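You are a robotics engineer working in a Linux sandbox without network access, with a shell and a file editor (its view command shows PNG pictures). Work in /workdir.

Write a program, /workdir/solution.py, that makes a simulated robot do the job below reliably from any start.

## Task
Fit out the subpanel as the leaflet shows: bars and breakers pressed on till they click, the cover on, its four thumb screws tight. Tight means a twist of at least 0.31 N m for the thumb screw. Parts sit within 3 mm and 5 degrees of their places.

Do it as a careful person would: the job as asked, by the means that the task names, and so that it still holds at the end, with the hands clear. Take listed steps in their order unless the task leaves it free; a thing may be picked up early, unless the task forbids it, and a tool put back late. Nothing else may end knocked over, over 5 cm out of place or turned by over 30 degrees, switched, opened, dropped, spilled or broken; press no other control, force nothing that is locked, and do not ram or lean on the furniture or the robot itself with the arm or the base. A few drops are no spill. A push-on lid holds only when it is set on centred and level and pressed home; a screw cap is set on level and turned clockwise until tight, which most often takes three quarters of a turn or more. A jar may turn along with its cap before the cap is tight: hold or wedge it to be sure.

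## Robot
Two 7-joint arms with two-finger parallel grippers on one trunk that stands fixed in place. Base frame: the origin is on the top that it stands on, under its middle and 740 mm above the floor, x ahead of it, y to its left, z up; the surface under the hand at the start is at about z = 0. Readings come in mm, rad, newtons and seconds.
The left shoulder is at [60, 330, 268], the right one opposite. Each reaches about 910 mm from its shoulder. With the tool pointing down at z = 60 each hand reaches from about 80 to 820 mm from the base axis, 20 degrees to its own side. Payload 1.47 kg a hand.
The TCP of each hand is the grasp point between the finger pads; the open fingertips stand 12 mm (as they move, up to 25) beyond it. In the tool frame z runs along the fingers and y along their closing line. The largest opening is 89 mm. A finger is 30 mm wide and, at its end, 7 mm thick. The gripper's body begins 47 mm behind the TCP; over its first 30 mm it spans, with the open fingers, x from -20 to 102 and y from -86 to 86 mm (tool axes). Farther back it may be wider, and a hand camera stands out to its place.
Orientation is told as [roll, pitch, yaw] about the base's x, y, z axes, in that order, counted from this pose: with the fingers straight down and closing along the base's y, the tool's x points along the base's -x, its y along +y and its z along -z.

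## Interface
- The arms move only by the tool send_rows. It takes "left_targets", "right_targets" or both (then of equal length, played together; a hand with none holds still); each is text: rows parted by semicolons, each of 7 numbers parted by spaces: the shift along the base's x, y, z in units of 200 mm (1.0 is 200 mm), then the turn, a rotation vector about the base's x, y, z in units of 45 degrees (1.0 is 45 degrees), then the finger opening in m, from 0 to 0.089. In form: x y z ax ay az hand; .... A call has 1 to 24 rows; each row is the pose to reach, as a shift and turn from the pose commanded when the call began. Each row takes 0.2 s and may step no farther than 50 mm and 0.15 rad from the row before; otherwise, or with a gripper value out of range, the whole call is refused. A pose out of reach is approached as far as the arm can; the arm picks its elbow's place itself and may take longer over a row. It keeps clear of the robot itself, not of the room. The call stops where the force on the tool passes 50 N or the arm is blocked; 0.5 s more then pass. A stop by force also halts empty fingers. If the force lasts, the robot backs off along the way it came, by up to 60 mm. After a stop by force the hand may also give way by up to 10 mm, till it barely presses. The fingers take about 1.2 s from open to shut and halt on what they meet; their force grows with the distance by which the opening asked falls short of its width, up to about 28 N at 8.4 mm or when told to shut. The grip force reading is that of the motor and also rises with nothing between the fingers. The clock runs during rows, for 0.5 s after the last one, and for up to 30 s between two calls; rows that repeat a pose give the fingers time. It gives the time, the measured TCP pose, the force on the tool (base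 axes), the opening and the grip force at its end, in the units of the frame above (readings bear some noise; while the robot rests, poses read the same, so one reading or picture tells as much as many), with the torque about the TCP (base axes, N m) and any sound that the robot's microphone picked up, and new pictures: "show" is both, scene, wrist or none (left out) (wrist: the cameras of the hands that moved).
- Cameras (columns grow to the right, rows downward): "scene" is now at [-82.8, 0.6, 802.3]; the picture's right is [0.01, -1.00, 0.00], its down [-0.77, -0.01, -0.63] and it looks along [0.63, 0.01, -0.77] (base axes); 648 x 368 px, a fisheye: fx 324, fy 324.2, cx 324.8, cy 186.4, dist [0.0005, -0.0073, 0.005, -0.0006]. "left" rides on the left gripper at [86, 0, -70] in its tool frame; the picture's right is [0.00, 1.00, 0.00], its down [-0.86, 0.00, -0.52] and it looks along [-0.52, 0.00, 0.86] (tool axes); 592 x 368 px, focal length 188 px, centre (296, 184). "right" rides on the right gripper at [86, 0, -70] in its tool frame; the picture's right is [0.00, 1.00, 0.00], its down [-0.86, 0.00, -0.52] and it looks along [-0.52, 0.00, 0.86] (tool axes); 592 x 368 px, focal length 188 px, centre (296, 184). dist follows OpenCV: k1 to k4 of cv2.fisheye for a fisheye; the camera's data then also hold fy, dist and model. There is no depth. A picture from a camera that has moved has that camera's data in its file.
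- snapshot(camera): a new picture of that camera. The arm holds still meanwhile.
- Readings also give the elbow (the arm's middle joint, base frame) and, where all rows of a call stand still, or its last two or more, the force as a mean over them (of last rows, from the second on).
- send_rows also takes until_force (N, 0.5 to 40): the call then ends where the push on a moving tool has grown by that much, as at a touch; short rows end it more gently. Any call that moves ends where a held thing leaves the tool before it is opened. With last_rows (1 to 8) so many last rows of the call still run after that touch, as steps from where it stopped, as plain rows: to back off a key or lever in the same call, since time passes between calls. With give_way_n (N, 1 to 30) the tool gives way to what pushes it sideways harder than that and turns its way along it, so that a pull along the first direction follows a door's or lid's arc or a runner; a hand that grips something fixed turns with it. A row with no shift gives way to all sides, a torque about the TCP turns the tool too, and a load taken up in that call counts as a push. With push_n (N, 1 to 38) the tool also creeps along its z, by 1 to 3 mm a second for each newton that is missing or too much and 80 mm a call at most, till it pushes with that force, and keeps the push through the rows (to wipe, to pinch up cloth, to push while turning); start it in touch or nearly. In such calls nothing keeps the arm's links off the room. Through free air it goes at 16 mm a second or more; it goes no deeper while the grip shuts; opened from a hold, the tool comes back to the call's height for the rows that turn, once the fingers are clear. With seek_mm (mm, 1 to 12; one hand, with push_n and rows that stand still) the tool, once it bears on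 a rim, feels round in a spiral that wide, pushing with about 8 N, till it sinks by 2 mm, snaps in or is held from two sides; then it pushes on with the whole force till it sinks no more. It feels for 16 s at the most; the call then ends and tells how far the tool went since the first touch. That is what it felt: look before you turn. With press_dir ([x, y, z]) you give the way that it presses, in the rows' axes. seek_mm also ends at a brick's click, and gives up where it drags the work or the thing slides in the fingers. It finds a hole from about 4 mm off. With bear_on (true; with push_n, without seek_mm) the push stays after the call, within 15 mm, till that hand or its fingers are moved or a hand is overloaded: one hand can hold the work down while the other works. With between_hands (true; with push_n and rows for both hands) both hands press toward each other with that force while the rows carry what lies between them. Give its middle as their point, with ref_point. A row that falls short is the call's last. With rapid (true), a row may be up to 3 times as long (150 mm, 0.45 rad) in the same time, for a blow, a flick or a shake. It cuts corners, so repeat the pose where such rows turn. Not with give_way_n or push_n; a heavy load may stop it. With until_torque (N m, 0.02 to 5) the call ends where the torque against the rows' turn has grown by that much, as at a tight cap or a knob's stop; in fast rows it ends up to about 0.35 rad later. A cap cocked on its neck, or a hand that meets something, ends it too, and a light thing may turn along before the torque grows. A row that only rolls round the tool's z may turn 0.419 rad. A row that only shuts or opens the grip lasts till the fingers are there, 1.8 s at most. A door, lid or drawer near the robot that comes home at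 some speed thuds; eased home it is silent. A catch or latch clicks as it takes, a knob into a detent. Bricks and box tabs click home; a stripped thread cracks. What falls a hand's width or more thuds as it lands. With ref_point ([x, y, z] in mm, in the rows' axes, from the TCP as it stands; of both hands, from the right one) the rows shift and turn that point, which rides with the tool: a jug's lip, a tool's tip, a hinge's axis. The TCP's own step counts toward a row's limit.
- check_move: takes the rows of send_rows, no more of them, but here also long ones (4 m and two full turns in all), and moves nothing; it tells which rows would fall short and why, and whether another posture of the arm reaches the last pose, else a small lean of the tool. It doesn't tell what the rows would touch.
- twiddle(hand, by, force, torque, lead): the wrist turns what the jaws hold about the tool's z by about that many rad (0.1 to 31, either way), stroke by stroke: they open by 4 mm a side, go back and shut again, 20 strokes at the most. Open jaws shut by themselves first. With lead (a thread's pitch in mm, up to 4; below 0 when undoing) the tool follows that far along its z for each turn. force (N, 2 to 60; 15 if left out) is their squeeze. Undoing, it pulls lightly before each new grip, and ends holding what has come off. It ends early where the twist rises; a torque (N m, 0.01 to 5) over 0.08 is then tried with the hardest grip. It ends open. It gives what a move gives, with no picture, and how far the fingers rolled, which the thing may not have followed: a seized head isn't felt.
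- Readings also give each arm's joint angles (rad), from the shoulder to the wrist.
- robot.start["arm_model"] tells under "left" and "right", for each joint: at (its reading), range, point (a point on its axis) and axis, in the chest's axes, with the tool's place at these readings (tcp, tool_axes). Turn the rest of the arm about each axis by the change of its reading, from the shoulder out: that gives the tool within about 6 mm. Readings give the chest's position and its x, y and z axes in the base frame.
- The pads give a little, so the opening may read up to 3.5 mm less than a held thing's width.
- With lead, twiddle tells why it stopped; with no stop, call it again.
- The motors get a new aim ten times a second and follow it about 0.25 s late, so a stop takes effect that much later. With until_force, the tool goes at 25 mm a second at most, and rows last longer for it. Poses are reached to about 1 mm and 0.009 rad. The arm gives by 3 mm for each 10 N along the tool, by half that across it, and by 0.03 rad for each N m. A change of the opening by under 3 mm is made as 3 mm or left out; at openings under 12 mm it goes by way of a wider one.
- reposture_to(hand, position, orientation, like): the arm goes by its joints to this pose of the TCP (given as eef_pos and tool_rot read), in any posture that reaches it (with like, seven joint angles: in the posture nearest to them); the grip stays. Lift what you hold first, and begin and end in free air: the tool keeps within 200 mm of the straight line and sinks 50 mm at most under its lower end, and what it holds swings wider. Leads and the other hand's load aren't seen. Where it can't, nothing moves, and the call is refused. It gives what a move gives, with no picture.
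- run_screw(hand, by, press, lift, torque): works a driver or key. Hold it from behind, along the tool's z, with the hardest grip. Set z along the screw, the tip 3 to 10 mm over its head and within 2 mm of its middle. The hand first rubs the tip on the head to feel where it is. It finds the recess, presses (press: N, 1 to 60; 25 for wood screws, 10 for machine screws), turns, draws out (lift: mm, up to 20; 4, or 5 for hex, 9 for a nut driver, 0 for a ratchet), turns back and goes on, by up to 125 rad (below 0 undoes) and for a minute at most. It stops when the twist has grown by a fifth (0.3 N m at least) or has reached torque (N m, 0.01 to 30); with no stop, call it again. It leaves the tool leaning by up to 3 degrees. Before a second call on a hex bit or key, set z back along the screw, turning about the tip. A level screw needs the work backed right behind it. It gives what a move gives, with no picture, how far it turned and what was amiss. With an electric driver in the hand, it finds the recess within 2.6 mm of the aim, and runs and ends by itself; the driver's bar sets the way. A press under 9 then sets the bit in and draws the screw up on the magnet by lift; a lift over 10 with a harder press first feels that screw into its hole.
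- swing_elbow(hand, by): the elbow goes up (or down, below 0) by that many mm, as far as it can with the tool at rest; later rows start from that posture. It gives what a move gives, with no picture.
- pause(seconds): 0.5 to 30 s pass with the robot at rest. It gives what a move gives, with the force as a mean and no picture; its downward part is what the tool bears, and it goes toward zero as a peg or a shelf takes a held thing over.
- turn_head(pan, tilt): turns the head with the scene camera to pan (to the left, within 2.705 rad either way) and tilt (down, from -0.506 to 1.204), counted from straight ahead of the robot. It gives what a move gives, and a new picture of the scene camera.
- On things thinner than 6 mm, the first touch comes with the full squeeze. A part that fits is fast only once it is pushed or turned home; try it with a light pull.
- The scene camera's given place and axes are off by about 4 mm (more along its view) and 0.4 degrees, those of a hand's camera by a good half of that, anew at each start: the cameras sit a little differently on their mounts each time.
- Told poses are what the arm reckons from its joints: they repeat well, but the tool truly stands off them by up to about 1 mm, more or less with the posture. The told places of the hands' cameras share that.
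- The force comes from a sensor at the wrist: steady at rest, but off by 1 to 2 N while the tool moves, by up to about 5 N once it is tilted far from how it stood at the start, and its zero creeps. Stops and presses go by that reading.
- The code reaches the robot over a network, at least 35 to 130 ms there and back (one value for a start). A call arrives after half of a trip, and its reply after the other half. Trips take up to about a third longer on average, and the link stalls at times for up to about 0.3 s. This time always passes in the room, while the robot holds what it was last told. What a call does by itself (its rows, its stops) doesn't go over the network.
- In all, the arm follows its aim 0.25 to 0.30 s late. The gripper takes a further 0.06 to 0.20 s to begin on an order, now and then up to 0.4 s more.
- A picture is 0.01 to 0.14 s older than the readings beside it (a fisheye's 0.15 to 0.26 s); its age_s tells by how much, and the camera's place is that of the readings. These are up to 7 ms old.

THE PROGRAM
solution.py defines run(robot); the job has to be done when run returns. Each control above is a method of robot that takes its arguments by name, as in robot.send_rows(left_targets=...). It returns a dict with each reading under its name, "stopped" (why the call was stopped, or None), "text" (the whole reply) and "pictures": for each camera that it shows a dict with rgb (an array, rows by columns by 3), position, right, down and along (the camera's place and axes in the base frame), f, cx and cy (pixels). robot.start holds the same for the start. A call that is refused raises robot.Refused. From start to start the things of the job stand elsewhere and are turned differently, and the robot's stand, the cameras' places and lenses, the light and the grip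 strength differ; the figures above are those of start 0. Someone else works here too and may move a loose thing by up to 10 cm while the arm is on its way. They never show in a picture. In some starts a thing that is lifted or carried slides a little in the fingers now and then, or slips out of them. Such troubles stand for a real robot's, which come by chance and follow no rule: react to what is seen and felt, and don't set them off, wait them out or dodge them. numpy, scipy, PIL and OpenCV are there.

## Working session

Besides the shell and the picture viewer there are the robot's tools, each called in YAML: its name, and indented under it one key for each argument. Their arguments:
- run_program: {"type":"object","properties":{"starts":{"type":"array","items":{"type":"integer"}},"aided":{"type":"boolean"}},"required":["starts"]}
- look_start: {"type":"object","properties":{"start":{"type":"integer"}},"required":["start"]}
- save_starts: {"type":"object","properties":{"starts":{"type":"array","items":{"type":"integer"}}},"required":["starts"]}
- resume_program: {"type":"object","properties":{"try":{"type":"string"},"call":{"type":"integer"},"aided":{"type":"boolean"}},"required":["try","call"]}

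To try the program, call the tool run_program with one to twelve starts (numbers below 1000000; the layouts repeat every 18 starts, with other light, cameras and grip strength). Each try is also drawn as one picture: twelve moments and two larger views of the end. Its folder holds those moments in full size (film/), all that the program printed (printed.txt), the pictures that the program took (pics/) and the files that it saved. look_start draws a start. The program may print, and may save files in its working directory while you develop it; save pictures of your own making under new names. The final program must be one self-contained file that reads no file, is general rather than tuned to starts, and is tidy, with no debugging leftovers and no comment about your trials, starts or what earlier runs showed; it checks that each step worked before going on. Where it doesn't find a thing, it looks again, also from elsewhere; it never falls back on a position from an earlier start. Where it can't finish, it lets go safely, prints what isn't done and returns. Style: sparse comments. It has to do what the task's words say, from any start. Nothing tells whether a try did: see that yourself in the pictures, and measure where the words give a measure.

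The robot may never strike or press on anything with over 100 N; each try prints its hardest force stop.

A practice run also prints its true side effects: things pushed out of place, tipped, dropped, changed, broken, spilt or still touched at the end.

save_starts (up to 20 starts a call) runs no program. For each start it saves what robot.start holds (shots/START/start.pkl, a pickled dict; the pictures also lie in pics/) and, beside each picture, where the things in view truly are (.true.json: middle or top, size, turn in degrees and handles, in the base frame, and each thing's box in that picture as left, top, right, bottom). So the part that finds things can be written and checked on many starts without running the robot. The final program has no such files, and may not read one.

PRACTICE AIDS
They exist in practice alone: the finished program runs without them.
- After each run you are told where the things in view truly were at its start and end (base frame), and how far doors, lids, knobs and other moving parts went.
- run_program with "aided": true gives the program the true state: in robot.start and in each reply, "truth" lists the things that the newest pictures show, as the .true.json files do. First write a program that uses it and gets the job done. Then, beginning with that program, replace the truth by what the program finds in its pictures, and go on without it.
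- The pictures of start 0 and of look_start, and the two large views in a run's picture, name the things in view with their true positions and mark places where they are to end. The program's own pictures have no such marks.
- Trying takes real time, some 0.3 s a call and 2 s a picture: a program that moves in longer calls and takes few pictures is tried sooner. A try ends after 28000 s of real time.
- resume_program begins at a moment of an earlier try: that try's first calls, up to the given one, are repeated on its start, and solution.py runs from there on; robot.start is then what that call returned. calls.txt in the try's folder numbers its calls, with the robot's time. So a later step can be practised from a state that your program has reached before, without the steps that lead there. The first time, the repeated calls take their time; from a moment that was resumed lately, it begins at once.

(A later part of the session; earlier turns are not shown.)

run_program:
  starts: [110,122,124,118,115,113,117,119,125,126,127,130]
  aided: true

```text
start 110: the program ran to its end; ended at 1982 s after 800 calls; force stops 0; side effects: none; picture: runs/029_start110/film.png
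truly, at the start (base frame, mm): dead front cover middle [465.0, -549.0, 38.0], turned -137.0 degrees; double breaker middle [403.0, 281.0, 51.0], turned 97.0 degrees; plug-on breaker middle [540.0, 100.0, 51.0], turned 97.0 degrees; plug-on breaker middle [515.0, 315.0, 51.0], turned 97.0 degrees; plug-on breaker middle [426.0, 87.0, 51.0], turned 97.0 degrees; plug-on breaker middle [534.0, 154.0, 51.0], turned 97.0 degrees; plug-on breaker middle [419.0, 149.0, 51.0], turned 97.0 degrees; plug-on breaker middle [521.0, 261.0, 51.0], turned 97.0 degrees; plug-on breaker middle [528.0, 208.0, 51.0], turned 97.0 degrees; plug-on breaker middle [411.0, 212.0, 51.0], turned 97.0 degrees; neutral bar middle [700.0, 361.0, 6.0], turned 122.0 degrees; ground bar middle [695.0, 91.0, 20.0], turned -33.0 degrees; thumb screw middle [623.0, 128.0, 21.0], turned 97.0 degrees; thumb screw middle [632.0, 29.0, 14.0], turned 176.0 degrees; thumb screw middle [608.0, 247.0, 21.0], turned 97.0 degrees; thumb screw middle [601.0, 307.0, 21.0], turned 97.0 degrees
truly, at the end (base frame, mm): dead front cover middle [496.0, -119.0, 74.0], turned -90.0 degrees; double breaker middle [497.0, -221.0, 47.0], turned 90.0 degrees; plug-on breaker middle [497.0, -31.0, 47.0], turned 90.0 degrees; plug-on breaker middle [497.0, -158.0, 47.0], turned 90.0 degrees; plug-on breaker middle [497.0, -183.0, 47.0], turned 90.0 degrees; plug-on breaker middle [497.0, -107.0, 47.0], turned 90.0 degrees; plug-on breaker middle [497.0, -81.0, 47.0], turned 90.0 degrees; plug-on breaker middle [497.0, -5.0, 47.0], turned 91.0 degrees; plug-on breaker middle [497.0, -132.0, 47.0], turned 90.0 degrees; plug-on breaker middle [497.0, -56.0, 47.0], turned 90.0 degrees; thumb screw middle [581.0, -267.0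, 62.0], turned 77.0 degrees; thumb screw middle [415.0, -268.0, 62.0], turned 77.0 degrees; thumb screw middle [579.0, 29.0, 62.0], turned -117.0 degrees; thumb screw middle [413.0, 28.0, 62.0], turned -83.0 degrees; cover rest middle [456.0, -470.0, 10.0], turned 102.0 degrees; breaker board middle [523.0, 207.0, 9.0], turned 97.0 degrees
198 silver: the fingers closed to 0.0 mm, not 12; trying again
1430 screw: it does not turn down tight; trying again
end 1981.9 calls 800 pics 124 cpu 133

start 122: the program ran to its end; ended at 1698 s after 735 calls; force stops 0; side effects: none; picture: runs/029_start122/film.png
truly, at the start (base frame, mm): dead front cover middle [429.0, -469.0, 38.0], turned 17.0 degrees; double breaker middle [403.0, 343.0, 51.0], turned 90.0 degrees; plug-on breaker middle [518.0, 147.0, 51.0], turned 90.0 degrees; plug-on breaker middle [518.0, 363.0, 51.0], turned 90.0 degrees; plug-on breaker middle [403.0, 147.0, 51.0], turned 90.0 degrees; plug-on breaker middle [518.0, 201.0, 51.0], turned 90.0 degrees; plug-on breaker middle [403.0, 210.0, 51.0], turned 90.0 degrees; plug-on breaker middle [518.0, 309.0, 51.0], turned 90.0 degrees; plug-on breaker middle [518.0, 255.0, 51.0], turned 90.0 degrees; plug-on breaker middle [403.0, 273.0, 51.0], turned 90.0 degrees; neutral bar middle [709.0, 373.0, 6.0], turned -95.0 degrees; ground bar middle [642.0, 265.0, 24.0], turned -82.0 degrees; thumb screw middle [603.0, 165.0, 21.0], turned 90.0 degrees; thumb screw middle [603.0, 225.0, 21.0], turned 90.0 degrees; thumb screw middle [603.0, 285.0, 21.0], turned 90.0 degrees; thumb screw middle [599.0, 396.0, 14.0], turned -161.0 degrees
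truly, at the end (base frame, mm): dead front cover middle [499.0, -69.0, 74.0], turned 90.0 degrees; double breaker middle [498.0, -172.0, 47.0], turned 90.0 degrees; plug-on breaker middle [498.0, -133.0, 47.0], turned 90.0 degrees; plug-on breaker middle [498.0, -108.0, 47.0], turned 90.0 degrees; plug-on breaker middle [498.0, -83.0, 47.0], turned 90.0 degrees; plug-on breaker middle [498.0, -57.0, 47.0], turned 90.0 degrees; plug-on breaker middle [498.0, -32.0, 47.0], turned 90.0 degrees; plug-on breaker middle [498.0, 44.0, 47.0], turned 90.0 degrees; plug-on breaker middle [498.0, 19.0, 47.0], turned 90.0 degrees; plug-on breaker middle [498.0, -6.0, 47.0], turned 90.0 degrees; thumb screw middle [581.0, -218.0, 62.0], turned 72.0 degrees; thumb screw middle [415.0, -218.0, 62.0], turned 60.0 degrees; thumb screw middle [581.0, 78.0, 62.0], turned 81.0 degrees; thumb screw middle [415.0, 78.0, 62.0], turned 114.0 degrees; cover rest middle [455.0, -402.0, 10.0], turned 90.0 degrees; breaker board middle [513.0, 255.0, 9.0], turned 90.0 degrees
216 silver: reposture_to was refused: it found no way there; nothing moved; trying again
end 1698.1 calls 734 pics 110 cpu 99

start 124: the program ran to its end; ended at 352 s after 120 calls; force stops 0; side effects: none; picture: runs/029_start124/film.png
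truly, at the start (base frame, mm): dead front cover middle [501.0, -557.0, 37.0], turned -108.0 degrees; double breaker middle [424.0, 292.0, 51.0], turned 87.0 degrees; plug-on breaker middle [529.0, 91.0, 51.0], turned 87.0 degrees; plug-on breaker middle [540.0, 306.0, 51.0], turned 87.0 degrees; plug-on breaker middle [414.0, 96.0, 51.0], turned 87.0 degrees; plug-on breaker middle [532.0, 144.0, 51.0], turned 87.0 degrees; plug-on breaker middle [418.0, 159.0, 51.0], turned 87.0 degrees; plug-on breaker middle [537.0, 252.0, 51.0], turned 87.0 degrees; plug-on breaker middle [535.0, 198.0, 51.0], turned 87.0 degrees; plug-on breaker middle [421.0, 222.0, 51.0], turned 87.0 degrees; neutral bar middle [704.0, 185.0, 6.0], turned 93.0 degrees; ground bar middle [652.0, 60.0, 23.0], turned -95.0 degrees; thumb screw middle [615.0, 104.0, 21.0], turned 87.0 degrees; thumb screw middle [618.0, 164.0, 21.0], turned 87.0 degrees; thumb screw middle [621.0, 224.0, 21.0], turned 87.0 degrees; thumb screw middle [624.0, 372.0, 12.0], turned -15.0 degrees
truly, at the end (base frame, mm): dead front cover middle [501.0, -557.0, 37.0], turned -108.0 degrees; double breaker middle [424.0, 292.0, 51.0], turned 87.0 degrees; plug-on breaker middle [529.0, 91.0, 51.0], turned 87.0 degrees; plug-on breaker middle [540.0, 306.0, 51.0], turned 87.0 degrees; plug-on breaker middle [414.0, 96.0, 51.0], turned 87.0 degrees; plug-on breaker middle [532.0, 144.0, 51.0], turned 87.0 degrees; plug-on breaker middle [418.0, 159.0, 51.0], turned 87.0 degrees; plug-on breaker middle [537.0, 252.0, 51.0], turned 87.0 degrees; plug-on breaker middle [535.0, 198.0, 51.0], turned 87.0 degrees; plug-on breaker middle [421.0, 222.0, 51.0], turned 87.0 degrees; neutral bar middle [704.0, 185.0, 6.0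], turned 93.0 degrees; ground bar middle [652.0, 60.0, 23.0], turned -95.0 degrees; thumb screw middle [615.0, 104.0, 21.0], turned 87.0 degrees; thumb screw middle [618.0, 164.0, 21.0], turned 87.0 degrees; thumb screw middle [621.0, 224.0, 21.0], turned 87.0 degrees; thumb screw middle [624.0, 372.0, 12.0], turned -15.0 degrees
140 silver: there is no room to grasp it; trying again
153 silver: there is no room to grasp it; trying again
166 silver: there is no room to grasp it; trying again
180 silver: there is no room to grasp it; trying again
194 silver: there is no room to grasp it; trying again
207 silver: there is no room to grasp it; trying again
221 silver: there is no room to grasp it; trying again
235 silver: there is no room to grasp it; trying again
249 silver: there is no room to grasp it; trying again
264 silver: there is no room to grasp it; trying again
277 silver: there is no room to grasp it; trying again
290 silver: there is no room to grasp it; trying again
302 silver: there is no room to grasp it; trying again
314 silver: there is no room to grasp it; trying again
326 silver: there is no room to grasp it; trying again
339 silver: there is no room to grasp it; trying again
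339 silver bar: it could not be fitted
339 not done: silver bar, copper bar, white breaker in slot 7, white breaker in slot 4, green breaker in slot 1, red breaker in slot 3, red breaker in slot 5, red breaker in slot 9, blue breaker in slot 6, blue breaker in slot 8, blue breaker in slot 10, cover, thumb screw 1, thumb screw 2, thumb screw 3, thumb screw 4, all breakers latched
end 351.6 calls 120 pics 56 cpu 269

start 118: the program ran to its end; ended at 4157 s after 1894 calls; force stops 0; side effects: none; picture: runs/029_start118/film.png
truly, at the start (base frame, mm): dead front cover middle [546.0, -510.0, 34.0], turned 103.0 degrees; double breaker middle [403.0, 293.0, 51.0], turned 90.0 degrees; plug-on breaker middle [518.0, 97.0, 51.0], turned 90.0 degrees; plug-on breaker middle [518.0, 313.0, 51.0], turned 90.0 degrees; plug-on breaker middle [403.0, 97.0, 51.0], turned 90.0 degrees; plug-on breaker middle [518.0, 151.0, 51.0], turned 90.0 degrees; plug-on breaker middle [403.0, 160.0, 51.0], turned 90.0 degrees; plug-on breaker middle [518.0, 259.0, 51.0], turned 90.0 degrees; plug-on breaker middle [518.0, 205.0, 51.0], turned 90.0 degrees; plug-on breaker middle [403.0, 223.0, 51.0], turned 90.0 degrees; neutral bar middle [655.0, 269.0, 24.0], turned 90.0 degrees; ground bar middle [688.0, 118.0, 6.0], turned -92.0 degrees; thumb screw middle [601.0, 374.0, 14.0], turned -165.0 degrees; thumb screw middle [603.0, 175.0, 21.0], turned 90.0 degrees; thumb screw middle [603.0, 235.0, 21.0], turned 90.0 degrees; thumb screw middle [603.0, 295.0, 21.0], turned 90.0 degrees
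truly, at the end (base frame, mm): dead front cover middle [499.0, -121.0, 74.0], turned 90.0 degrees; double breaker middle [498.0, -222.0, 47.0], turned 90.0 degrees; plug-on breaker middle [498.0, -184.0, 47.0], turned 90.0 degrees; plug-on breaker middle [498.0, -158.0, 47.0], turned 90.0 degrees; plug-on breaker middle [498.0, -133.0, 47.0], turned 90.0 degrees; plug-on breaker middle [498.0, -107.0, 47.0], turned 90.0 degrees; plug-on breaker middle [498.0, -82.0, 47.0], turned 90.0 degrees; plug-on breaker middle [498.0, -6.0, 47.0], turned 90.0 degrees; plug-on breaker middle [498.0, -31.0, 47.0], turned 90.0 degrees; plug-on breaker middle [498.0, -57.0, 47.0], turned 90.0 degrees; thumb screw middle [581.0, 28.0, 62.0], turned -143.0 degrees; thumb screw middle [581.0, -268.0, 62.0], turned 74.0 degrees; thumb screw middle [415.0, -268.0, 62.0], turned -86.0 degrees; thumb screw middle [535.0, 63.0, 14.0], turned -77.0 degrees; cover rest middle [506.0, -447.0, 10.0], turned 101.0 degrees; breaker board middle [502.0, 206.0, 9.0], turned 90.0 degrees
486 red: it slipped out of the fingers; trying again
1309 screw: it does not turn down tight; trying again
1469 screw: it is not where it was; trying again
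1786 screw: there is no room to grasp it; trying again
2216 screw: it slipped out of the fingers; trying again
4154 thumb screw 4: it was not found
4154 not done: thumb screw 4, all breakers latched
end 4157.4 calls 1879 pics 673 cpu 569

start 115: the program ran to its end; ended at 4599 s after 2088 calls; force stops 0; side effects: cover screw2 on the floor; picture: runs/029_start115/film.png
truly, at the start (base frame, mm): dead front cover middle [385.0, -485.0, 38.0], turned -154.0 degrees; double breaker middle [362.0, 344.0, 51.0], turned 99.0 degrees; plug-on breaker middle [505.0, 168.0, 51.0], turned 99.0 degrees; plug-on breaker middle [472.0, 381.0, 51.0], turned 99.0 degrees; plug-on breaker middle [392.0, 150.0, 51.0], turned 99.0 degrees; plug-on breaker middle [497.0, 221.0, 51.0], turned 99.0 degrees; plug-on breaker middle [382.0, 212.0, 51.0], turned 99.0 degrees; plug-on breaker middle [481.0, 328.0, 51.0], turned 99.0 degrees; plug-on breaker middle [489.0, 274.0, 51.0], turned 99.0 degrees; plug-on breaker middle [372.0, 274.0, 51.0], turned 99.0 degrees; neutral bar middle [636.0, 339.0, 24.0], turned -97.0 degrees; ground bar middle [634.0, 232.0, 24.0], turned 99.0 degrees; thumb screw middle [689.0, 119.0, 14.0], turned 166.0 degrees; thumb screw middle [577.0, 258.0, 21.0], turned 99.0 degrees; thumb screw middle [568.0, 317.0, 21.0], turned 99.0 degrees; thumb screw middle [559.0, 376.0, 21.0], turned 99.0 degrees
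truly, at the end (base frame, mm): dead front cover middle [498.0, -71.0, 74.0], turned -90.0 degrees; double breaker middle [497.0, -171.0, 47.0], turned 90.0 degrees; plug-on breaker middle [497.0, -133.0, 47.0], turned 90.0 degrees; plug-on breaker middle [497.0, -108.0, 47.0], turned 90.0 degrees; plug-on breaker middle [497.0, -82.0, 47.0], turned 90.0 degrees; plug-on breaker middle [497.0, -57.0, 47.0], turned 90.0 degrees; plug-on breaker middle [497.0, -32.0, 47.0], turned 90.0 degrees; plug-on breaker middle [497.0, 45.0, 47.0], turned 90.0 degrees; plug-on breaker middle [497.0, 19.0, 47.0], turned 90.0 degrees; plug-on breaker middle [497.0, -6.0, 47.0], turned 90.0 degrees; thumb screw middle [580.0, -218.0, 62.0], turned 1.0 degrees; thumb screw middle [414.0, -218.0, 62.0], turned -79.0 degrees; thumb screw middle [580.0, 78.0, 62.0], turned -72.0 degrees; cover rest middle [420.0, -407.0, 10.0], turned 99.0 degrees; breaker board middle [484.0, 274.0, 9.0], turned 99.0 degrees
1142 screw: it does not turn down tight; trying again
1300 screw: there is no room to grasp it; trying again
1320 screw: there is no room to grasp it; trying again
1516 screw: there is no room to grasp it; trying again
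1700 screw: there is no room to grasp it; trying again
1862 screw: there is no room to grasp it; trying again
2820 screw: there is no room to grasp it; trying again
2843 screw: there is no room to grasp it; trying again
2987 screw: there is no room to grasp it; trying again
3205 screw: there is no room to grasp it; trying again
3353 screw: there is no room to grasp it; trying again
3521 screw: there is no room to grasp it; trying again
3540 screw: there is no room to grasp it; trying again
3759 screw: there is no room to grasp it; trying again
3828 screw: there is no room to grasp it; trying again
3855 screw: there is no room to grasp it; trying again
3870 screw: there is no room to grasp it; trying again
3939 screw: there is no room to grasp it; trying again
4021 screw: there is no room to grasp it; trying again
4283 screw: there is no room to grasp it; trying again
4545 screw: there is no room to grasp it; trying again
4585 screw: there is no room to grasp it; trying again
4596 thumb screw 4: it could not be fitted
4596 not done: thumb screw 4, all breakers latched
end 4598.6 calls 2086 pics 812 cpu 877

start 113: the program ran to its end; ended at 1742 s after 694 calls; force stops 0; side effects: none; picture: runs/029_start113/film.png
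truly, at the start (base frame, mm): dead front cover middle [509.0, -512.0, 38.0], turned 118.0 degrees; double breaker middle [403.0, 293.0, 51.0], turned 90.0 degrees; plug-on breaker middle [518.0, 97.0, 51.0], turned 90.0 degrees; plug-on breaker middle [518.0, 313.0, 51.0], turned 90.0 degrees; plug-on breaker middle [403.0, 97.0, 51.0], turned 90.0 degrees; plug-on breaker middle [518.0, 151.0, 51.0], turned 90.0 degrees; plug-on breaker middle [403.0, 160.0, 51.0], turned 90.0 degrees; plug-on breaker middle [518.0, 259.0, 51.0], turned 90.0 degrees; plug-on breaker middle [518.0, 205.0, 51.0], turned 90.0 degrees; plug-on breaker middle [403.0, 223.0, 51.0], turned 90.0 degrees; neutral bar middle [655.0, 269.0, 24.0], turned 90.0 degrees; ground bar middle [674.0, 161.0, 24.0], turned -57.0 degrees; thumb screw middle [603.0, 115.0, 21.0], turned 90.0 degrees; thumb screw middle [600.0, 62.0, 12.0], turned -1.0 degrees; thumb screw middle [603.0, 235.0, 21.0], turned 90.0 degrees; thumb screw middle [603.0, 391.0, 14.0], turned -54.0 degrees
truly, at the end (base frame, mm): dead front cover middle [499.0, -119.0, 74.0], turned 90.0 degrees; double breaker middle [498.0, -221.0, 47.0], turned 90.0 degrees; plug-on breaker middle [498.0, -183.0, 47.0], turned 90.0 degrees; plug-on breaker middle [498.0, -157.0, 47.0], turned 90.0 degrees; plug-on breaker middle [498.0, -132.0, 47.0], turned 90.0 degrees; plug-on breaker middle [498.0, -106.0, 47.0], turned 90.0 degrees; plug-on breaker middle [498.0, -81.0, 47.0], turned 90.0 degrees; plug-on breaker middle [498.0, -5.0, 47.0], turned 90.0 degrees; plug-on breaker middle [498.0, -30.0, 47.0], turned 90.0 degrees; plug-on breaker middle [498.0, -56.0, 47.0], turned 90.0 degrees; thumb screw middle [581.0, -267.0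, 62.0], turned -79.0 degrees; thumb screw middle [415.0, -267.0, 62.0], turned 17.0 degrees; thumb screw middle [581.0, 29.0, 62.0], turned -132.0 degrees; thumb screw middle [415.0, 29.0, 62.0], turned -13.0 degrees; cover rest middle [503.0, -436.0, 10.0], turned 87.0 degrees; breaker board middle [513.0, 205.0, 9.0], turned 90.0 degrees
1502 screw: it is not where it was; trying again
end 1742.0 calls 694 pics 104 cpu 100

start 117: the program ran to its end; ended at 1423 s after 609 calls; force stops 0; side effects: none; picture: runs/029_start117/film.png
truly, at the start (base frame, mm): dead front cover middle [523.0, -439.0, 38.0], turned 17.0 degrees; double breaker middle [403.0, 393.0, 51.0], turned 90.0 degrees; plug-on breaker middle [518.0, 197.0, 51.0], turned 90.0 degrees; plug-on breaker middle [518.0, 413.0, 51.0], turned 90.0 degrees; plug-on breaker middle [403.0, 197.0, 51.0], turned 90.0 degrees; plug-on breaker middle [518.0, 251.0, 51.0], turned 90.0 degrees; plug-on breaker middle [403.0, 260.0, 51.0], turned 90.0 degrees; plug-on breaker middle [518.0, 359.0, 51.0], turned 90.0 degrees; plug-on breaker middle [518.0, 305.0, 51.0], turned 90.0 degrees; plug-on breaker middle [403.0, 323.0, 51.0], turned 90.0 degrees; neutral bar middle [655.0, 369.0, 24.0], turned 90.0 degrees; ground bar middle [655.0, 241.0, 24.0], turned 90.0 degrees; thumb screw middle [603.0, 215.0, 21.0], turned 90.0 degrees; thumb screw middle [603.0, 275.0, 21.0], turned 90.0 degrees; thumb screw middle [674.0, 495.0, 14.0], turned -76.0 degrees; thumb screw middle [603.0, 395.0, 21.0], turned 90.0 degrees
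truly, at the end (base frame, mm): dead front cover middle [498.0, -20.0, 74.0], turned 90.0 degrees; double breaker middle [498.0, -122.0, 47.0], turned 90.0 degrees; plug-on breaker middle [498.0, -83.0, 47.0], turned 90.0 degrees; plug-on breaker middle [498.0, -58.0, 47.0], turned 90.0 degrees; plug-on breaker middle [498.0, -33.0, 47.0], turned 90.0 degrees; plug-on breaker middle [498.0, -7.0, 47.0], turned 90.0 degrees; plug-on breaker middle [498.0, 18.0, 47.0], turned 90.0 degrees; plug-on breaker middle [498.0, 94.0, 47.0], turned 90.0 degrees; plug-on breaker middle [498.0, 69.0, 47.0], turned 90.0 degrees; plug-on breaker middle [498.0, 44.0, 47.0], turned 90.0 degrees; thumb screw middle [581.0, -168.0, 62.0], turned 72.0 degrees; thumb screw middle [415.0, -168.0, 62.0], turned -90.0 degrees; thumb screw middle [415.0, 128.0, 62.0], turned 18.0 degrees; thumb screw middle [581.0, 128.0, 62.0], turned 72.0 degrees; cover rest middle [532.0, -361.0, 10.0], turned 88.0 degrees; breaker board middle [513.0, 305.0, 9.0], turned 90.0 degrees
end 1422.8 calls 609 pics 83 cpu 48

start 119: the program ran to its end; ended at 1534 s after 661 calls; force stops 0; side effects: none; picture: runs/029_start119/film.png
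truly, at the start (base frame, mm): dead front cover middle [424.0, -394.0, 38.0], turned -171.0 degrees; double breaker middle [403.0, 393.0, 51.0], turned 90.0 degrees; plug-on breaker middle [518.0, 197.0, 51.0], turned 90.0 degrees; plug-on breaker middle [518.0, 413.0, 51.0], turned 90.0 degrees; plug-on breaker middle [403.0, 197.0, 51.0], turned 90.0 degrees; plug-on breaker middle [518.0, 251.0, 51.0], turned 90.0 degrees; plug-on breaker middle [403.0, 260.0, 51.0], turned 90.0 degrees; plug-on breaker middle [518.0, 359.0, 51.0], turned 90.0 degrees; plug-on breaker middle [518.0, 305.0, 51.0], turned 90.0 degrees; plug-on breaker middle [403.0, 323.0, 51.0], turned 90.0 degrees; neutral bar middle [655.0, 369.0, 24.0], turned 90.0 degrees; ground bar middle [655.0, 241.0, 24.0], turned 90.0 degrees; thumb screw middle [617.0, 143.0, 14.0], turned 165.0 degrees; thumb screw middle [587.0, 446.0, 9.0], turned 108.0 degrees; thumb screw middle [603.0, 396.0, 21.0], turned -20.0 degrees; thumb screw middle [690.0, 418.0, 14.0], turned -5.0 degrees
truly, at the end (base frame, mm): dead front cover middle [499.0, -19.0, 74.0], turned -90.0 degrees; double breaker middle [498.0, -121.0, 47.0], turned 90.0 degrees; plug-on breaker middle [498.0, -83.0, 47.0], turned 90.0 degrees; plug-on breaker middle [498.0, -58.0, 47.0], turned 90.0 degrees; plug-on breaker middle [498.0, -33.0, 47.0], turned 90.0 degrees; plug-on breaker middle [498.0, -7.0, 47.0], turned 90.0 degrees; plug-on breaker middle [498.0, 18.0, 47.0], turned 90.0 degrees; plug-on breaker middle [498.0, 94.0, 47.0], turned 90.0 degrees; plug-on breaker middle [498.0, 69.0, 47.0], turned 90.0 degrees; plug-on breaker middle [498.0, 44.0, 47.0], turned 90.0 degrees; thumb screw middle [581.0, -168.0,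 62.0], turned -142.0 degrees; thumb screw middle [415.0, 128.0, 62.0], turned -173.0 degrees; thumb screw middle [415.0, -168.0, 62.0], turned 155.0 degrees; thumb screw middle [581.0, 128.0, 62.0], turned -102.0 degrees; cover rest middle [446.0, -356.0, 10.0], turned 84.0 degrees; breaker board middle [513.0, 305.0, 9.0], turned 90.0 degrees
759 screw: it is not where it was; trying again
end 1534.3 calls 661 pics 98 cpu 66

start 125: the program ran to its end; ended at 1530 s after 644 calls; force stops 0; side effects: none; picture: runs/029_start125/film.png
truly, at the start (base frame, mm): dead front cover middle [396.0, -487.0, 38.0], turned 36.0 degrees; double breaker middle [402.0, 344.0, 51.0], turned 88.0 degrees; plug-on breaker middle [511.0, 145.0, 51.0], turned 88.0 degrees; plug-on breaker middle [517.0, 361.0, 51.0], turned 88.0 degrees; plug-on breaker middle [396.0, 148.0, 51.0], turned 88.0 degrees; plug-on breaker middle [513.0, 199.0, 51.0], turned 88.0 degrees; plug-on breaker middle [398.0, 211.0, 51.0], turned 88.0 degrees; plug-on breaker middle [516.0, 307.0, 51.0], turned 88.0 degrees; plug-on breaker middle [514.0, 253.0, 51.0], turned 88.0 degrees; plug-on breaker middle [400.0, 274.0, 51.0], turned 88.0 degrees; neutral bar middle [684.0, 349.0, 20.0], turned 55.0 degrees; ground bar middle [649.0, 185.0, 24.0], turned 88.0 degrees; thumb screw middle [597.0, 160.0, 21.0], turned 88.0 degrees; thumb screw middle [598.0, 220.0, 21.0], turned 88.0 degrees; thumb screw middle [600.0, 280.0, 21.0], turned 88.0 degrees; thumb screw middle [613.0, 441.0, 14.0], turned -101.0 degrees
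truly, at the end (base frame, mm): dead front cover middle [497.0, -70.0, 74.0], turned 90.0 degrees; double breaker middle [497.0, -172.0, 47.0], turned 90.0 degrees; plug-on breaker middle [497.0, -134.0, 47.0], turned 90.0 degrees; plug-on breaker middle [497.0, -108.0, 47.0], turned 90.0 degrees; plug-on breaker middle [497.0, -83.0, 47.0], turned 90.0 degrees; plug-on breaker middle [497.0, -57.0, 47.0], turned 90.0 degrees; plug-on breaker middle [497.0, -32.0, 47.0], turned 90.0 degrees; plug-on breaker middle [497.0, 44.0, 47.0], turned 90.0 degrees; plug-on breaker middle [497.0, 19.0, 47.0], turned 90.0 degrees; plug-on breaker middle [497.0, -7.0, 47.0], turned 90.0 degrees; thumb screw middle [580.0, -218.0, 62.0], turned 72.0 degrees; thumb screw middle [414.0, -218.0, 62.0], turned -95.0 degrees; thumb screw middle [581.0, 78.0, 62.0], turned -92.0 degrees; thumb screw middle [415.0, 78.0, 62.0], turned -25.0 degrees; cover rest middle [453.0, -403.0, 10.0], turned 83.0 degrees; breaker board middle [509.0, 253.0, 9.0], turned 88.0 degrees
788 screw: it sticks where it is; trying again
end 1529.7 calls 644 pics 95 cpu 68

start 126: the program ran to its end; ended at 1701 s after 859 calls; force stops 0; side effects: none; picture: runs/029_start126/film.png
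truly, at the start (base frame, mm): dead front cover middle [501.0, -486.0, 38.0], turned -6.0 degrees; double breaker middle [401.0, 296.0, 51.0], turned 90.0 degrees; plug-on breaker middle [517.0, 101.0, 51.0], turned 90.0 degrees; plug-on breaker middle [516.0, 317.0, 51.0], turned 90.0 degrees; plug-on breaker middle [402.0, 100.0, 51.0], turned 90.0 degrees; plug-on breaker middle [516.0, 155.0, 51.0], turned 90.0 degrees; plug-on breaker middle [401.0, 163.0, 51.0], turned 90.0 degrees; plug-on breaker middle [516.0, 263.0, 51.0], turned 90.0 degrees; plug-on breaker middle [516.0, 209.0, 51.0], turned 90.0 degrees; plug-on breaker middle [401.0, 226.0, 51.0], turned 90.0 degrees; neutral bar middle [678.0, 320.0, 23.0], turned 43.0 degrees; ground bar middle [653.0, 145.0, 24.0], turned 90.0 degrees; thumb screw middle [602.0, 119.0, 21.0], turned 90.0 degrees; thumb screw middle [668.0, 63.0, 14.0], turned -50.0 degrees; thumb screw middle [601.0, 239.0, 21.0], turned 90.0 degrees; thumb screw middle [687.0, 238.0, 9.0], turned 52.0 degrees
truly, at the end (base frame, mm): dead front cover middle [498.0, -121.0, 74.0], turned -90.0 degrees; double breaker middle [497.0, -222.0, 47.0], turned 90.0 degrees; plug-on breaker middle [498.0, -184.0, 47.0], turned 90.0 degrees; plug-on breaker middle [498.0, -158.0, 47.0], turned 90.0 degrees; plug-on breaker middle [498.0, -133.0, 47.0], turned 90.0 degrees; plug-on breaker middle [498.0, -108.0, 47.0], turned 90.0 degrees; plug-on breaker middle [498.0, -82.0, 47.0], turned 90.0 degrees; plug-on breaker middle [498.0, -6.0, 47.0], turned 90.0 degrees; plug-on breaker middle [498.0, -31.0, 47.0], turned 90.0 degrees; plug-on breaker middle [498.0, -57.0, 47.0], turned 90.0 degrees; thumb screw middle [414.0, -268.0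, 62.0], turned -25.0 degrees; thumb screw middle [580.0, -268.0, 62.0], turned 139.0 degrees; thumb screw middle [601.0, 239.0, 21.0], turned 90.0 degrees; cover rest middle [476.0, -441.0, 10.0], turned 86.0 degrees; breaker board middle [511.0, 209.0, 9.0], turned 90.0 degrees; subpanel box middle [498.0, -120.0, 28.0], turned 90.0 degrees
158 copper: it is not where it was; trying again
1175 screw: it does not turn down tight; trying again
1205 screw: it sticks where it is; trying again
1244 screw: it does not turn down tight; trying again
1273 screw: it sticks where it is; trying again
1306 screw: it sticks where it is; trying again
1344 screw: it does not turn down tight; trying again
1373 screw: it sticks where it is; trying again
1419 screw: it does not turn down tight; trying again
1463 screw: it sticks where it is; trying again
1502 screw: it does not turn down tight; trying again
1543 screw: it sticks where it is; trying again
1576 screw: it sticks where it is; trying again
1609 screw: it does not turn down tight; trying again
1652 screw: it sticks where it is; trying again
1693 screw: it does not turn down tight; trying again
1698 thumb screw 2: it could not be fitted
1698 not done: thumb screw 2, thumb screw 3, thumb screw 4, all breakers latched
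end 1700.9 calls 859 pics 153 cpu 102

start 127: the program ran to its end; ended at 1765 s after 765 calls; force stops 0; side effects: none; picture: runs/029_start127/film.png
truly, at the start (base frame, mm): dead front cover middle [412.0, -548.0, 37.0], turned -66.0 degrees; double breaker middle [404.0, 284.0, 51.0], turned 93.0 degrees; plug-on breaker middle [529.0, 94.0, 51.0], turned 93.0 degrees; plug-on breaker middle [518.0, 309.0, 51.0], turned 93.0 degrees; plug-on breaker middle [414.0, 88.0, 51.0], turned 93.0 degrees; plug-on breaker middle [526.0, 148.0, 51.0], turned 93.0 degrees; plug-on breaker middle [411.0, 151.0, 51.0], turned 93.0 degrees; plug-on breaker middle [521.0, 256.0, 51.0], turned 93.0 degrees; plug-on breaker middle [523.0, 202.0, 51.0], turned 93.0 degrees; plug-on breaker middle [408.0, 214.0, 51.0], turned 93.0 degrees; neutral bar middle [650.0, 313.0, 24.0], turned -70.0 degrees; ground bar middle [673.0, 131.0, 24.0], turned 63.0 degrees; thumb screw middle [613.0, 116.0, 21.0], turned 93.0 degrees; thumb screw middle [595.0, 403.0, 14.0], turned -77.0 degrees; thumb screw middle [607.0, 236.0, 21.0], turned 93.0 degrees; thumb screw middle [604.0, 296.0, 21.0], turned 93.0 degrees
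truly, at the end (base frame, mm): dead front cover middle [499.0, -120.0, 74.0], turned -90.0 degrees; double breaker middle [498.0, -221.0, 47.0], turned 90.0 degrees; plug-on breaker middle [498.0, -183.0, 47.0], turned 90.0 degrees; plug-on breaker middle [498.0, -158.0, 47.0], turned 90.0 degrees; plug-on breaker middle [498.0, -133.0, 47.0], turned 90.0 degrees; plug-on breaker middle [498.0, -107.0, 47.0], turned 90.0 degrees; plug-on breaker middle [498.0, -82.0, 47.0], turned 90.0 degrees; plug-on breaker middle [498.0, -6.0, 47.0], turned 90.0 degrees; plug-on breaker middle [498.0, -31.0, 47.0], turned 90.0 degrees; plug-on breaker middle [498.0, -56.0, 47.0], turned 90.0 degrees; thumb screw middle [581.0, -268.0, 62.0], turned -85.0 degrees; thumb screw middle [416.0, 28.0, 62.0], turned -13.0 degrees; thumb screw middle [415.0, -268.0, 62.0], turned 56.0 degrees; thumb screw middle [582.0, 28.0, 62.0], turned 93.0 degrees; cover rest middle [419.0, -452.0, 10.0], turned 85.0 degrees; breaker board middle [518.0, 201.0, 9.0], turned 93.0 degrees
1125 screw: it sticks where it is; trying again
1522 screw: it is not where it was; trying again
end 1764.8 calls 765 pics 119 cpu 72

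start 130: the program ran to its end; ended at 1856 s after 868 calls; force stops 0; side effects: none; picture: runs/029_start130/film.png
truly, at the start (base frame, mm): dead front cover middle [465.0, -386.0, 38.0], turned -175.0 degrees; double breaker middle [403.0, 393.0, 51.0], turned 90.0 degrees; plug-on breaker middle [518.0, 197.0, 51.0], turned 90.0 degrees; plug-on breaker middle [518.0, 413.0, 51.0], turned 90.0 degrees; plug-on breaker middle [403.0, 197.0, 51.0], turned 90.0 degrees; plug-on breaker middle [518.0, 251.0, 51.0], turned 90.0 degrees; plug-on breaker middle [403.0, 260.0, 51.0], turned 90.0 degrees; plug-on breaker middle [518.0, 359.0, 51.0], turned 90.0 degrees; plug-on breaker middle [518.0, 305.0, 51.0], turned 90.0 degrees; plug-on breaker middle [403.0, 323.0, 51.0], turned 90.0 degrees; neutral bar middle [654.0, 430.0, 24.0], turned -102.0 degrees; ground bar middle [655.0, 241.0, 24.0], turned 90.0 degrees; thumb screw middle [598.0, 159.0, 12.0], turned 180.0 degrees; thumb screw middle [603.0, 275.0, 21.0], turned 90.0 degrees; thumb screw middle [689.0, 313.0, 14.0], turned -11.0 degrees; thumb screw middle [603.0, 395.0, 21.0], turned 90.0 degrees
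truly, at the end (base frame, mm): dead front cover middle [511.0, -5.0, 74.0], turned -92.0 degrees; double breaker middle [507.0, -106.0, 47.0], turned 88.0 degrees; plug-on breaker middle [509.0, -68.0, 47.0], turned 88.0 degrees; plug-on breaker middle [509.0, -43.0, 47.0], turned 88.0 degrees; plug-on breaker middle [510.0, -17.0, 47.0], turned 88.0 degrees; plug-on breaker middle [511.0, 8.0, 47.0], turned 88.0 degrees; plug-on breaker middle [512.0, 34.0, 47.0], turned 88.0 degrees; plug-on breaker middle [515.0, 110.0, 47.0], turned 88.0 degrees; plug-on breaker middle [514.0, 84.0, 47.0], turned 88.0 degrees; plug-on breaker middle [513.0, 59.0, 47.0], turned 88.0 degrees; thumb screw middle [589.0, -155.0, 62.0], turned 72.0 degrees; thumb screw middle [423.0, -150.0, 62.0], turned -41.0 degrees; thumb screw middle [599.0, 140.0, 62.0], turned 71.0 degrees; cover rest middle [485.0, -338.0, 10.0], turned 97.0 degrees; breaker board middle [515.0, 311.0, 9.0], turned 92.0 degrees
1410 screw: it sticks where it is; trying again
1447 screw: it sticks where it is; trying again
1484 screw: it sticks where it is; trying again
1495 screw: there is no room to grasp it; trying again
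1538 screw: it sticks where it is; trying again
1551 screw: there is no room to grasp it; trying again
1592 screw: it sticks where it is; trying again
1626 screw: it sticks where it is; trying again
1662 screw: it sticks where it is; trying again
1696 screw: it sticks where it is; trying again
1707 screw: there is no room to grasp it; trying again
1724 screw: there is no room to grasp it; trying again
1741 screw: there is no room to grasp it; trying again
1785 screw: it sticks where it is; trying again
1799 screw: there is no room to grasp it; trying again
1844 screw: it sticks where it is; trying again
1853 thumb screw 4: it could not be fitted
1853 not done: thumb screw 4, all breakers latched
end 1855.9 calls 868 pics 163 cpu 163
```

```bash
cd /workdir && cat dev/tr.sh; dev/tr.sh 029_start126 1085 1250 all | cut -c1-210 | sed 's/ J \[.*//' | head -90
```

```text
#!/bin/bash
# tr.sh run t0 t1 [all]
f=/workdir/runs/$1/trace.txt
if [ "$4" = all ]; then awk -v a=$2 -v b=$3 '$1>=a && $1<=b' $f
elif [ "$4" = top ]; then awk -v a=$2 -v b=$3 '$1>=a && $1<=b' $f | grep -v '^ *[0-9]* #[0-9]*     \.' | grep -v ' look '
else awk -v a=$2 -v b=$3 '$1>=a && $1<=b' $f | grep -v 'follow<\|settle_at<'; fi | sed 's/hardest press of base, trunk or arm so far: [0-9]* N//; s/stopped in row \([0-9]*\) ([a-z]* hand): /@\1 /; s/; the commanded.*//; s/<carry//; s/slide<lower/lower/; s/  */ /g; s/-0\.\([] ]\)/0\1/g; s/\.\([] ]\)/\1/g' | cut -c1-190
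1092 #516  r tighten [ 414.3 -268.7 92.5] ln [0 0] yaw 101 F [ 0.2 -0.9 -1.6] op 37.5 fingers rolled: 9.407 strokes: 4
1093 #517  r grip<tighten [ 414.3 -268.7 92.5] ln [0 0] yaw 101 F [-0.3 -0.9 -1.5] op 37.5
1094 #518  r tighten [ 414 -268.6 116.8] ln [0 0] yaw 101 F [-0.3 -0.9 -1.2] op 37.5
1098 #519  r swing<tighten [ 414.5 -268.6 113 ] ln [0 0] yaw -80 F [-0.3 -1 -1.1] op 37.5
1101 #520  r ease_to<tighten [ 414.4 -269 90.9] ln [0 0] yaw -80 F [-0.1 -1.1 -1.7] op 37.5
1132 #521  r tighten [ 414 -268.1 90.4] ln [0 0] yaw 100 F [ 0 -0.9 -1.4] op 37.5 fingers rolled: 9.407 strokes: 4
1133 #522  r grip<tighten [ 414 -268.1 90.4] ln [0 0] yaw 100 F [-0.1 -0.8 -1.5] op 37.5
1134 #523  r tighten [ 413.6 -267.9 114.1] ln [0 0] yaw 100 F [-0.1 -0.9 -1.2] op 37.5
1138 #524  r swing<tighten [ 414.7 -269.1 112.8] ln [ 0 0] yaw -80 F [ 0.1 -0.8 -1.6] op 37.5
1141 #525  r ease_to<tighten [ 414.4 -268.9 89.9] ln [0 0] yaw -80 F [-0.3 -0.7 -1.3] op 37.5
1170 #526  r tighten [ 414.6 -268.5 89.4] ln [0 0] yaw 122 F [-0.1 -0.5 -1.1] T [ 80 -10 -20] op 36.5 fingers rolled: 6.44 strokes: 4 stopped: the twist at the wrist rose to the torque asked
1170 #527  r grip<tighten [ 414.6 -268.5 89.4] ln [0 0] yaw 122 F [-0.1 -0.5 -1.2] op 36.5
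1171 #528  r tighten [ 413.8 -268.2 113.6] ln [0 0] yaw 122 F [-0.4 -0.6 -1.5] op 36.5
1175 #529  r swing<tighten [ 415 -268.9 122.7] ln [ 0 0] yaw -80 F [-0.3 -0.4 -1.1] op 36.5
1175 #530 look 81 r tighten
1175 #530 fit tighten d [0 0 1.9] turn [0 0 0] m 0.47
1175 #530 PRINT screw: it does not turn down tight; trying again
1175 #530 LET GO
1176 #531  r rise<let_go [ 414.6 -268.9 128.3] ln [ 0 0] yaw -80 F [-0.1 -1 -1.6] op 36.5
1179 #532  r swing<travel<view_from<refind_box [ 479.4 -120.7 240.4] ln [0 0] yaw -180 F [-0.2 -0.8 -1.2] op 36.5
1180 #533  r grip<travel<view_from<refind_box [ 479.3 -120.7 240 ] ln [0 0] yaw -180 F [-0.3 -0.5 -1.3] op 88.8
1180 #534 look 82 r view_from<refind_box
1180 #534 fit track_box d [-2 -0.2 0 ] turn [0 0 0.2] m 0.73
1183 #535  r swing<travel<view_from<close_views [ 414.6 -268.8 140.1] ln [0 0] yaw -180 F [-0.1 -0.7 -1 ] op 88.8
1183 #536 look 83 r view_from<close_views<inspect<refind
1185 #537  r swing<travel<view_from<close_views [ 414.5 -268.8 140 ] ln [0 0] yaw -90 F [ 0.3 -0.7 -1.3] op 88.8
1185 #538 look 84 r view_from<close_views<inspect<refind
1185 #538 found screw 2 [('0.61', '[ 413.8 -268.6 47.9] tilt 0 yaw 0.2')] cpu 0
1185 #538 INSPECT screw [ 414.6 -269.2 65.1] -> [ 413.8 -268.6 47.9] tilt 0 yaw 0.2 cpu 0
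1185 #538 PLAN screw [ 413.8 -268.6 47.9] tilt 0 yaw 0.2 -> [ 414.6 -269.2 51 ] tilt 0 yaw -149.8 right cost 9 w 25 op 37 rel 35 g [0 0 39.8] leans 0 0 cpu 0.8
1187 #539  r swing<travel<pick<bring_nearer [ 413.9 -267.9 132.5] ln [0 0] yaw -75 F [-0.3 -0.5 -1.3] op 88.8
1189 #540  r grip<travel<pick<bring_nearer [ 414 -267.8 132.6] ln [0 0] yaw -75 F [-0.3 -1.1 -1.4] op 37.5
1189 #541 look 85 r pick<bring_nearer
1189 #541 fit pick d [0.1 0.2 0 ] turn [0 0 0] m 0.52
1190 #542  r swing<pick<bring_nearer [ 414.4 -267.5 130.2] ln [0 0] yaw -75 F [-0.2 -0.7 -1 ] op 37.5
1195 #543  r ease_to<pick<bring_nearer [ 413.8 -268.1 87.2] ln [0 0] yaw -75 F [-0.1 -1.1 -1.2] op 37.5
1197 #544  r grip<pick<bring_nearer [ 414.3 -267.9 87.3] ln [0 0] yaw -75 F [ 2.4 -0.5 -1.4] op 24.5
1198 #545  r ease_to<draw_out<lift<bring_nearer [ 414.3 -267.9 87.3] ln [0 0] yaw -75 F [ 0.9 -1.5 -0.7] T [ 80 380 -110] op 24.5 @2 TOUCH
1199 #546  r draw_out<lift<bring_nearer [ 414.3 -267.9 87.3] ln [0 0] yaw -75 F [ 0 -0.5 4.5] op 24.5
1200 #547  r ease_to<draw_out<lift<bring_nearer [ 414.3 -267.9 87.3] ln [0 0] yaw -75 F [-0.5 -0.7 -1 ] T [ 330 -140 70] op 24.5 @3 TOUCH
1201 #548  r draw_out<lift<bring_nearer [ 414.3 -268 87.3] ln [0 0] yaw -75 F [ 2.9 2 -1.3] op 24.5
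1202 #549  r ease_to<draw_out<lift<bring_nearer [ 414.3 -267.9 87.3] ln [0 0] yaw -75 F [-0.2 0.1 -1.1] T [ 310 -240 120] op 24.5 @2 TOUCH
1203 #550  r draw_out<lift<bring_nearer [ 414.3 -268 87.3] ln [ 0 0] yaw -75 F [1.7 2.4 1.2] op 24.5
1204 #551  r ease_to<draw_out<lift<bring_nearer [ 414.2 -268 87.3] ln [ 0 0] yaw -74 F [ 5.1 3.4 -1.3] T [ 10 -160 30] op 24.5 @2 TOUCH
1205 #552  r draw_out<lift<bring_nearer [ 414.2 -268.1 87.3] ln [ 0 0] yaw -74 F [ 3.4 2.8 -1.1] op 24.5
1205 #552 PRINT screw: it sticks where it is; trying again
1205 #552 LET GO
1206 #553  r ease_to<let_go [ 414.2 -268.1 87.3] ln [ 0 0] yaw -74 F [ 2.8 3.6 -1.5] T [ 50 -250 90] op 24.5 @2 TOUCH
1207 #554  r grip<release<let_go [ 413.6 -269.3 88 ] ln [ 0 0] yaw -75 F [-0.4 -0.6 -1.1] op 30.5
1208 #555  r rise<let_go [ 413.4 -268.8 129.6] ln [ 0 0] yaw -75 F [ 0.1 -0.4 -1.3] op 30.5
1212 #556  r swing<travel<view_from<refind_box [ 476.8 -120.5 239.8] ln [0 0] yaw -180 F [-0.1 -0.3 -1.3] op 30.5
1213 #557  r grip<travel<view_from<refind_box [ 476.8 -120.7 239.6] ln [0 0] yaw 180 F [-0.3 -0.5 -1 ] op 88.8
1213 #558 look 86 r view_from<refind_box
1213 #558 fit track_box d [-0.2 -0.2 0 ] turn [0 0 0] m 0.75
1215 #559  r swing<travel<view_from<close_views [ 414.3 -268 136.6] ln [ 0 0] yaw -180 F [ 0 -0.4 -1.6] op 88.8
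1215 #560 look 87 r view_from<close_views<inspect<refind
1219 #561  r swing<travel<view_from<close_views [ 414.1 -268.8 136.9] ln [0 0] yaw 90 F [-0.2 -0.7 -1.2] op 88.8
1219 #562 look 88 r view_from<close_views<inspect<refind
1219 #562 found screw 2 [('0.70', '[ 413 -268.4 47.7] tilt 0 yaw 0.2')] cpu 0
1219 #562 INSPECT screw [ 413.8 -268.6 62 ] -> [ 413 -268.4 47.7] tilt 0 yaw 0.2 cpu 0
1223 #563  r swing<travel<tighten [ 414.3 -269.6 128.6] ln [0 0] yaw -80 F [ 0.1 -0.8 -1 ] op 88.8
1225 #564  r grip<travel<tighten [ 414.3 -269.7 128.5] ln [0 0] yaw -80 F [ 0 -0.5 -1.5] op 36.5
1226 #565  r ease_to<travel<tighten [ 414.4 -269.9 122.6] ln [0 0] yaw -80 F [-0.1 -0.4 -1.5] op 36.5
1226 #566 look 89 r tighten
1226 #566 fit tighten d [-0.3 0.4 0 ] turn [ 0 0 0] m 0.49
1227 #567  r swing<tighten [ 414.4 -269 112.3] ln [0 0] yaw -80 F [ 0 -0.6 -1.6] op 36.5
1230 #568  r ease_to<tighten [ 413.6 -269 93.1] ln [0 0] yaw -80 F [ 0 -0.5 -1.5] op 36.5
1242 #569  r tighten [ 414.1 -269 93.2] ln [ 0 0] yaw -83 F [ 0.3 -0.4 -1.1] T [ 50 50 -20] op 36.5 fingers rolled: 0.017 strokes: 2 stopped: the twist at the wrist rose to the torque asked 
1243 #570  r grip<tighten [ 414.1 -269 93.2] ln [ 0 0] yaw -83 F [ 0 -0.4 -1 ] op 36.5
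1244 #571  r tighten [ 413.4 -269.3 118 ] ln [ 0 0] yaw -83 F [ 0 -0.6 -1.1] op 36.5
1244 #572  r swing<tighten [ 414.4 -269.6 122.7] ln [0 0] yaw -80 F [-0.4 -0.6 -1.2] op 36.5
1244 #573 look 90 r tighten
1244 #573 fit tighten d [0 0 1.4] turn [ 0 0 0] m 0.48
1244 #573 PRINT screw: it does not turn down tight; trying again
1244 #573 LET GO
1245 #574  r rise<let_go [ 414.3 -269 128.9] ln [ 0 0] yaw -80 F [-0.2 -0.7 -1.4] op 36.5
1248 #575  r swing<travel<view_from<refind_box [ 476.3 -120.9 240.4] ln [0 0] yaw 180 F [-0.5 -0.5 -1.3] op 36.5
1250 #576  r grip<travel<view_from<refind_box [ 476.4 -121.1 240.1] ln [0 0] yaw 180 F [-0.2 -0.6 -1.3] op 88.8
1250 #577 look 91 r view_from<refind_box
1250 #577 fit track_box d [0 -0.1 0 ] turn [ 0 0 0] m 0.75
```

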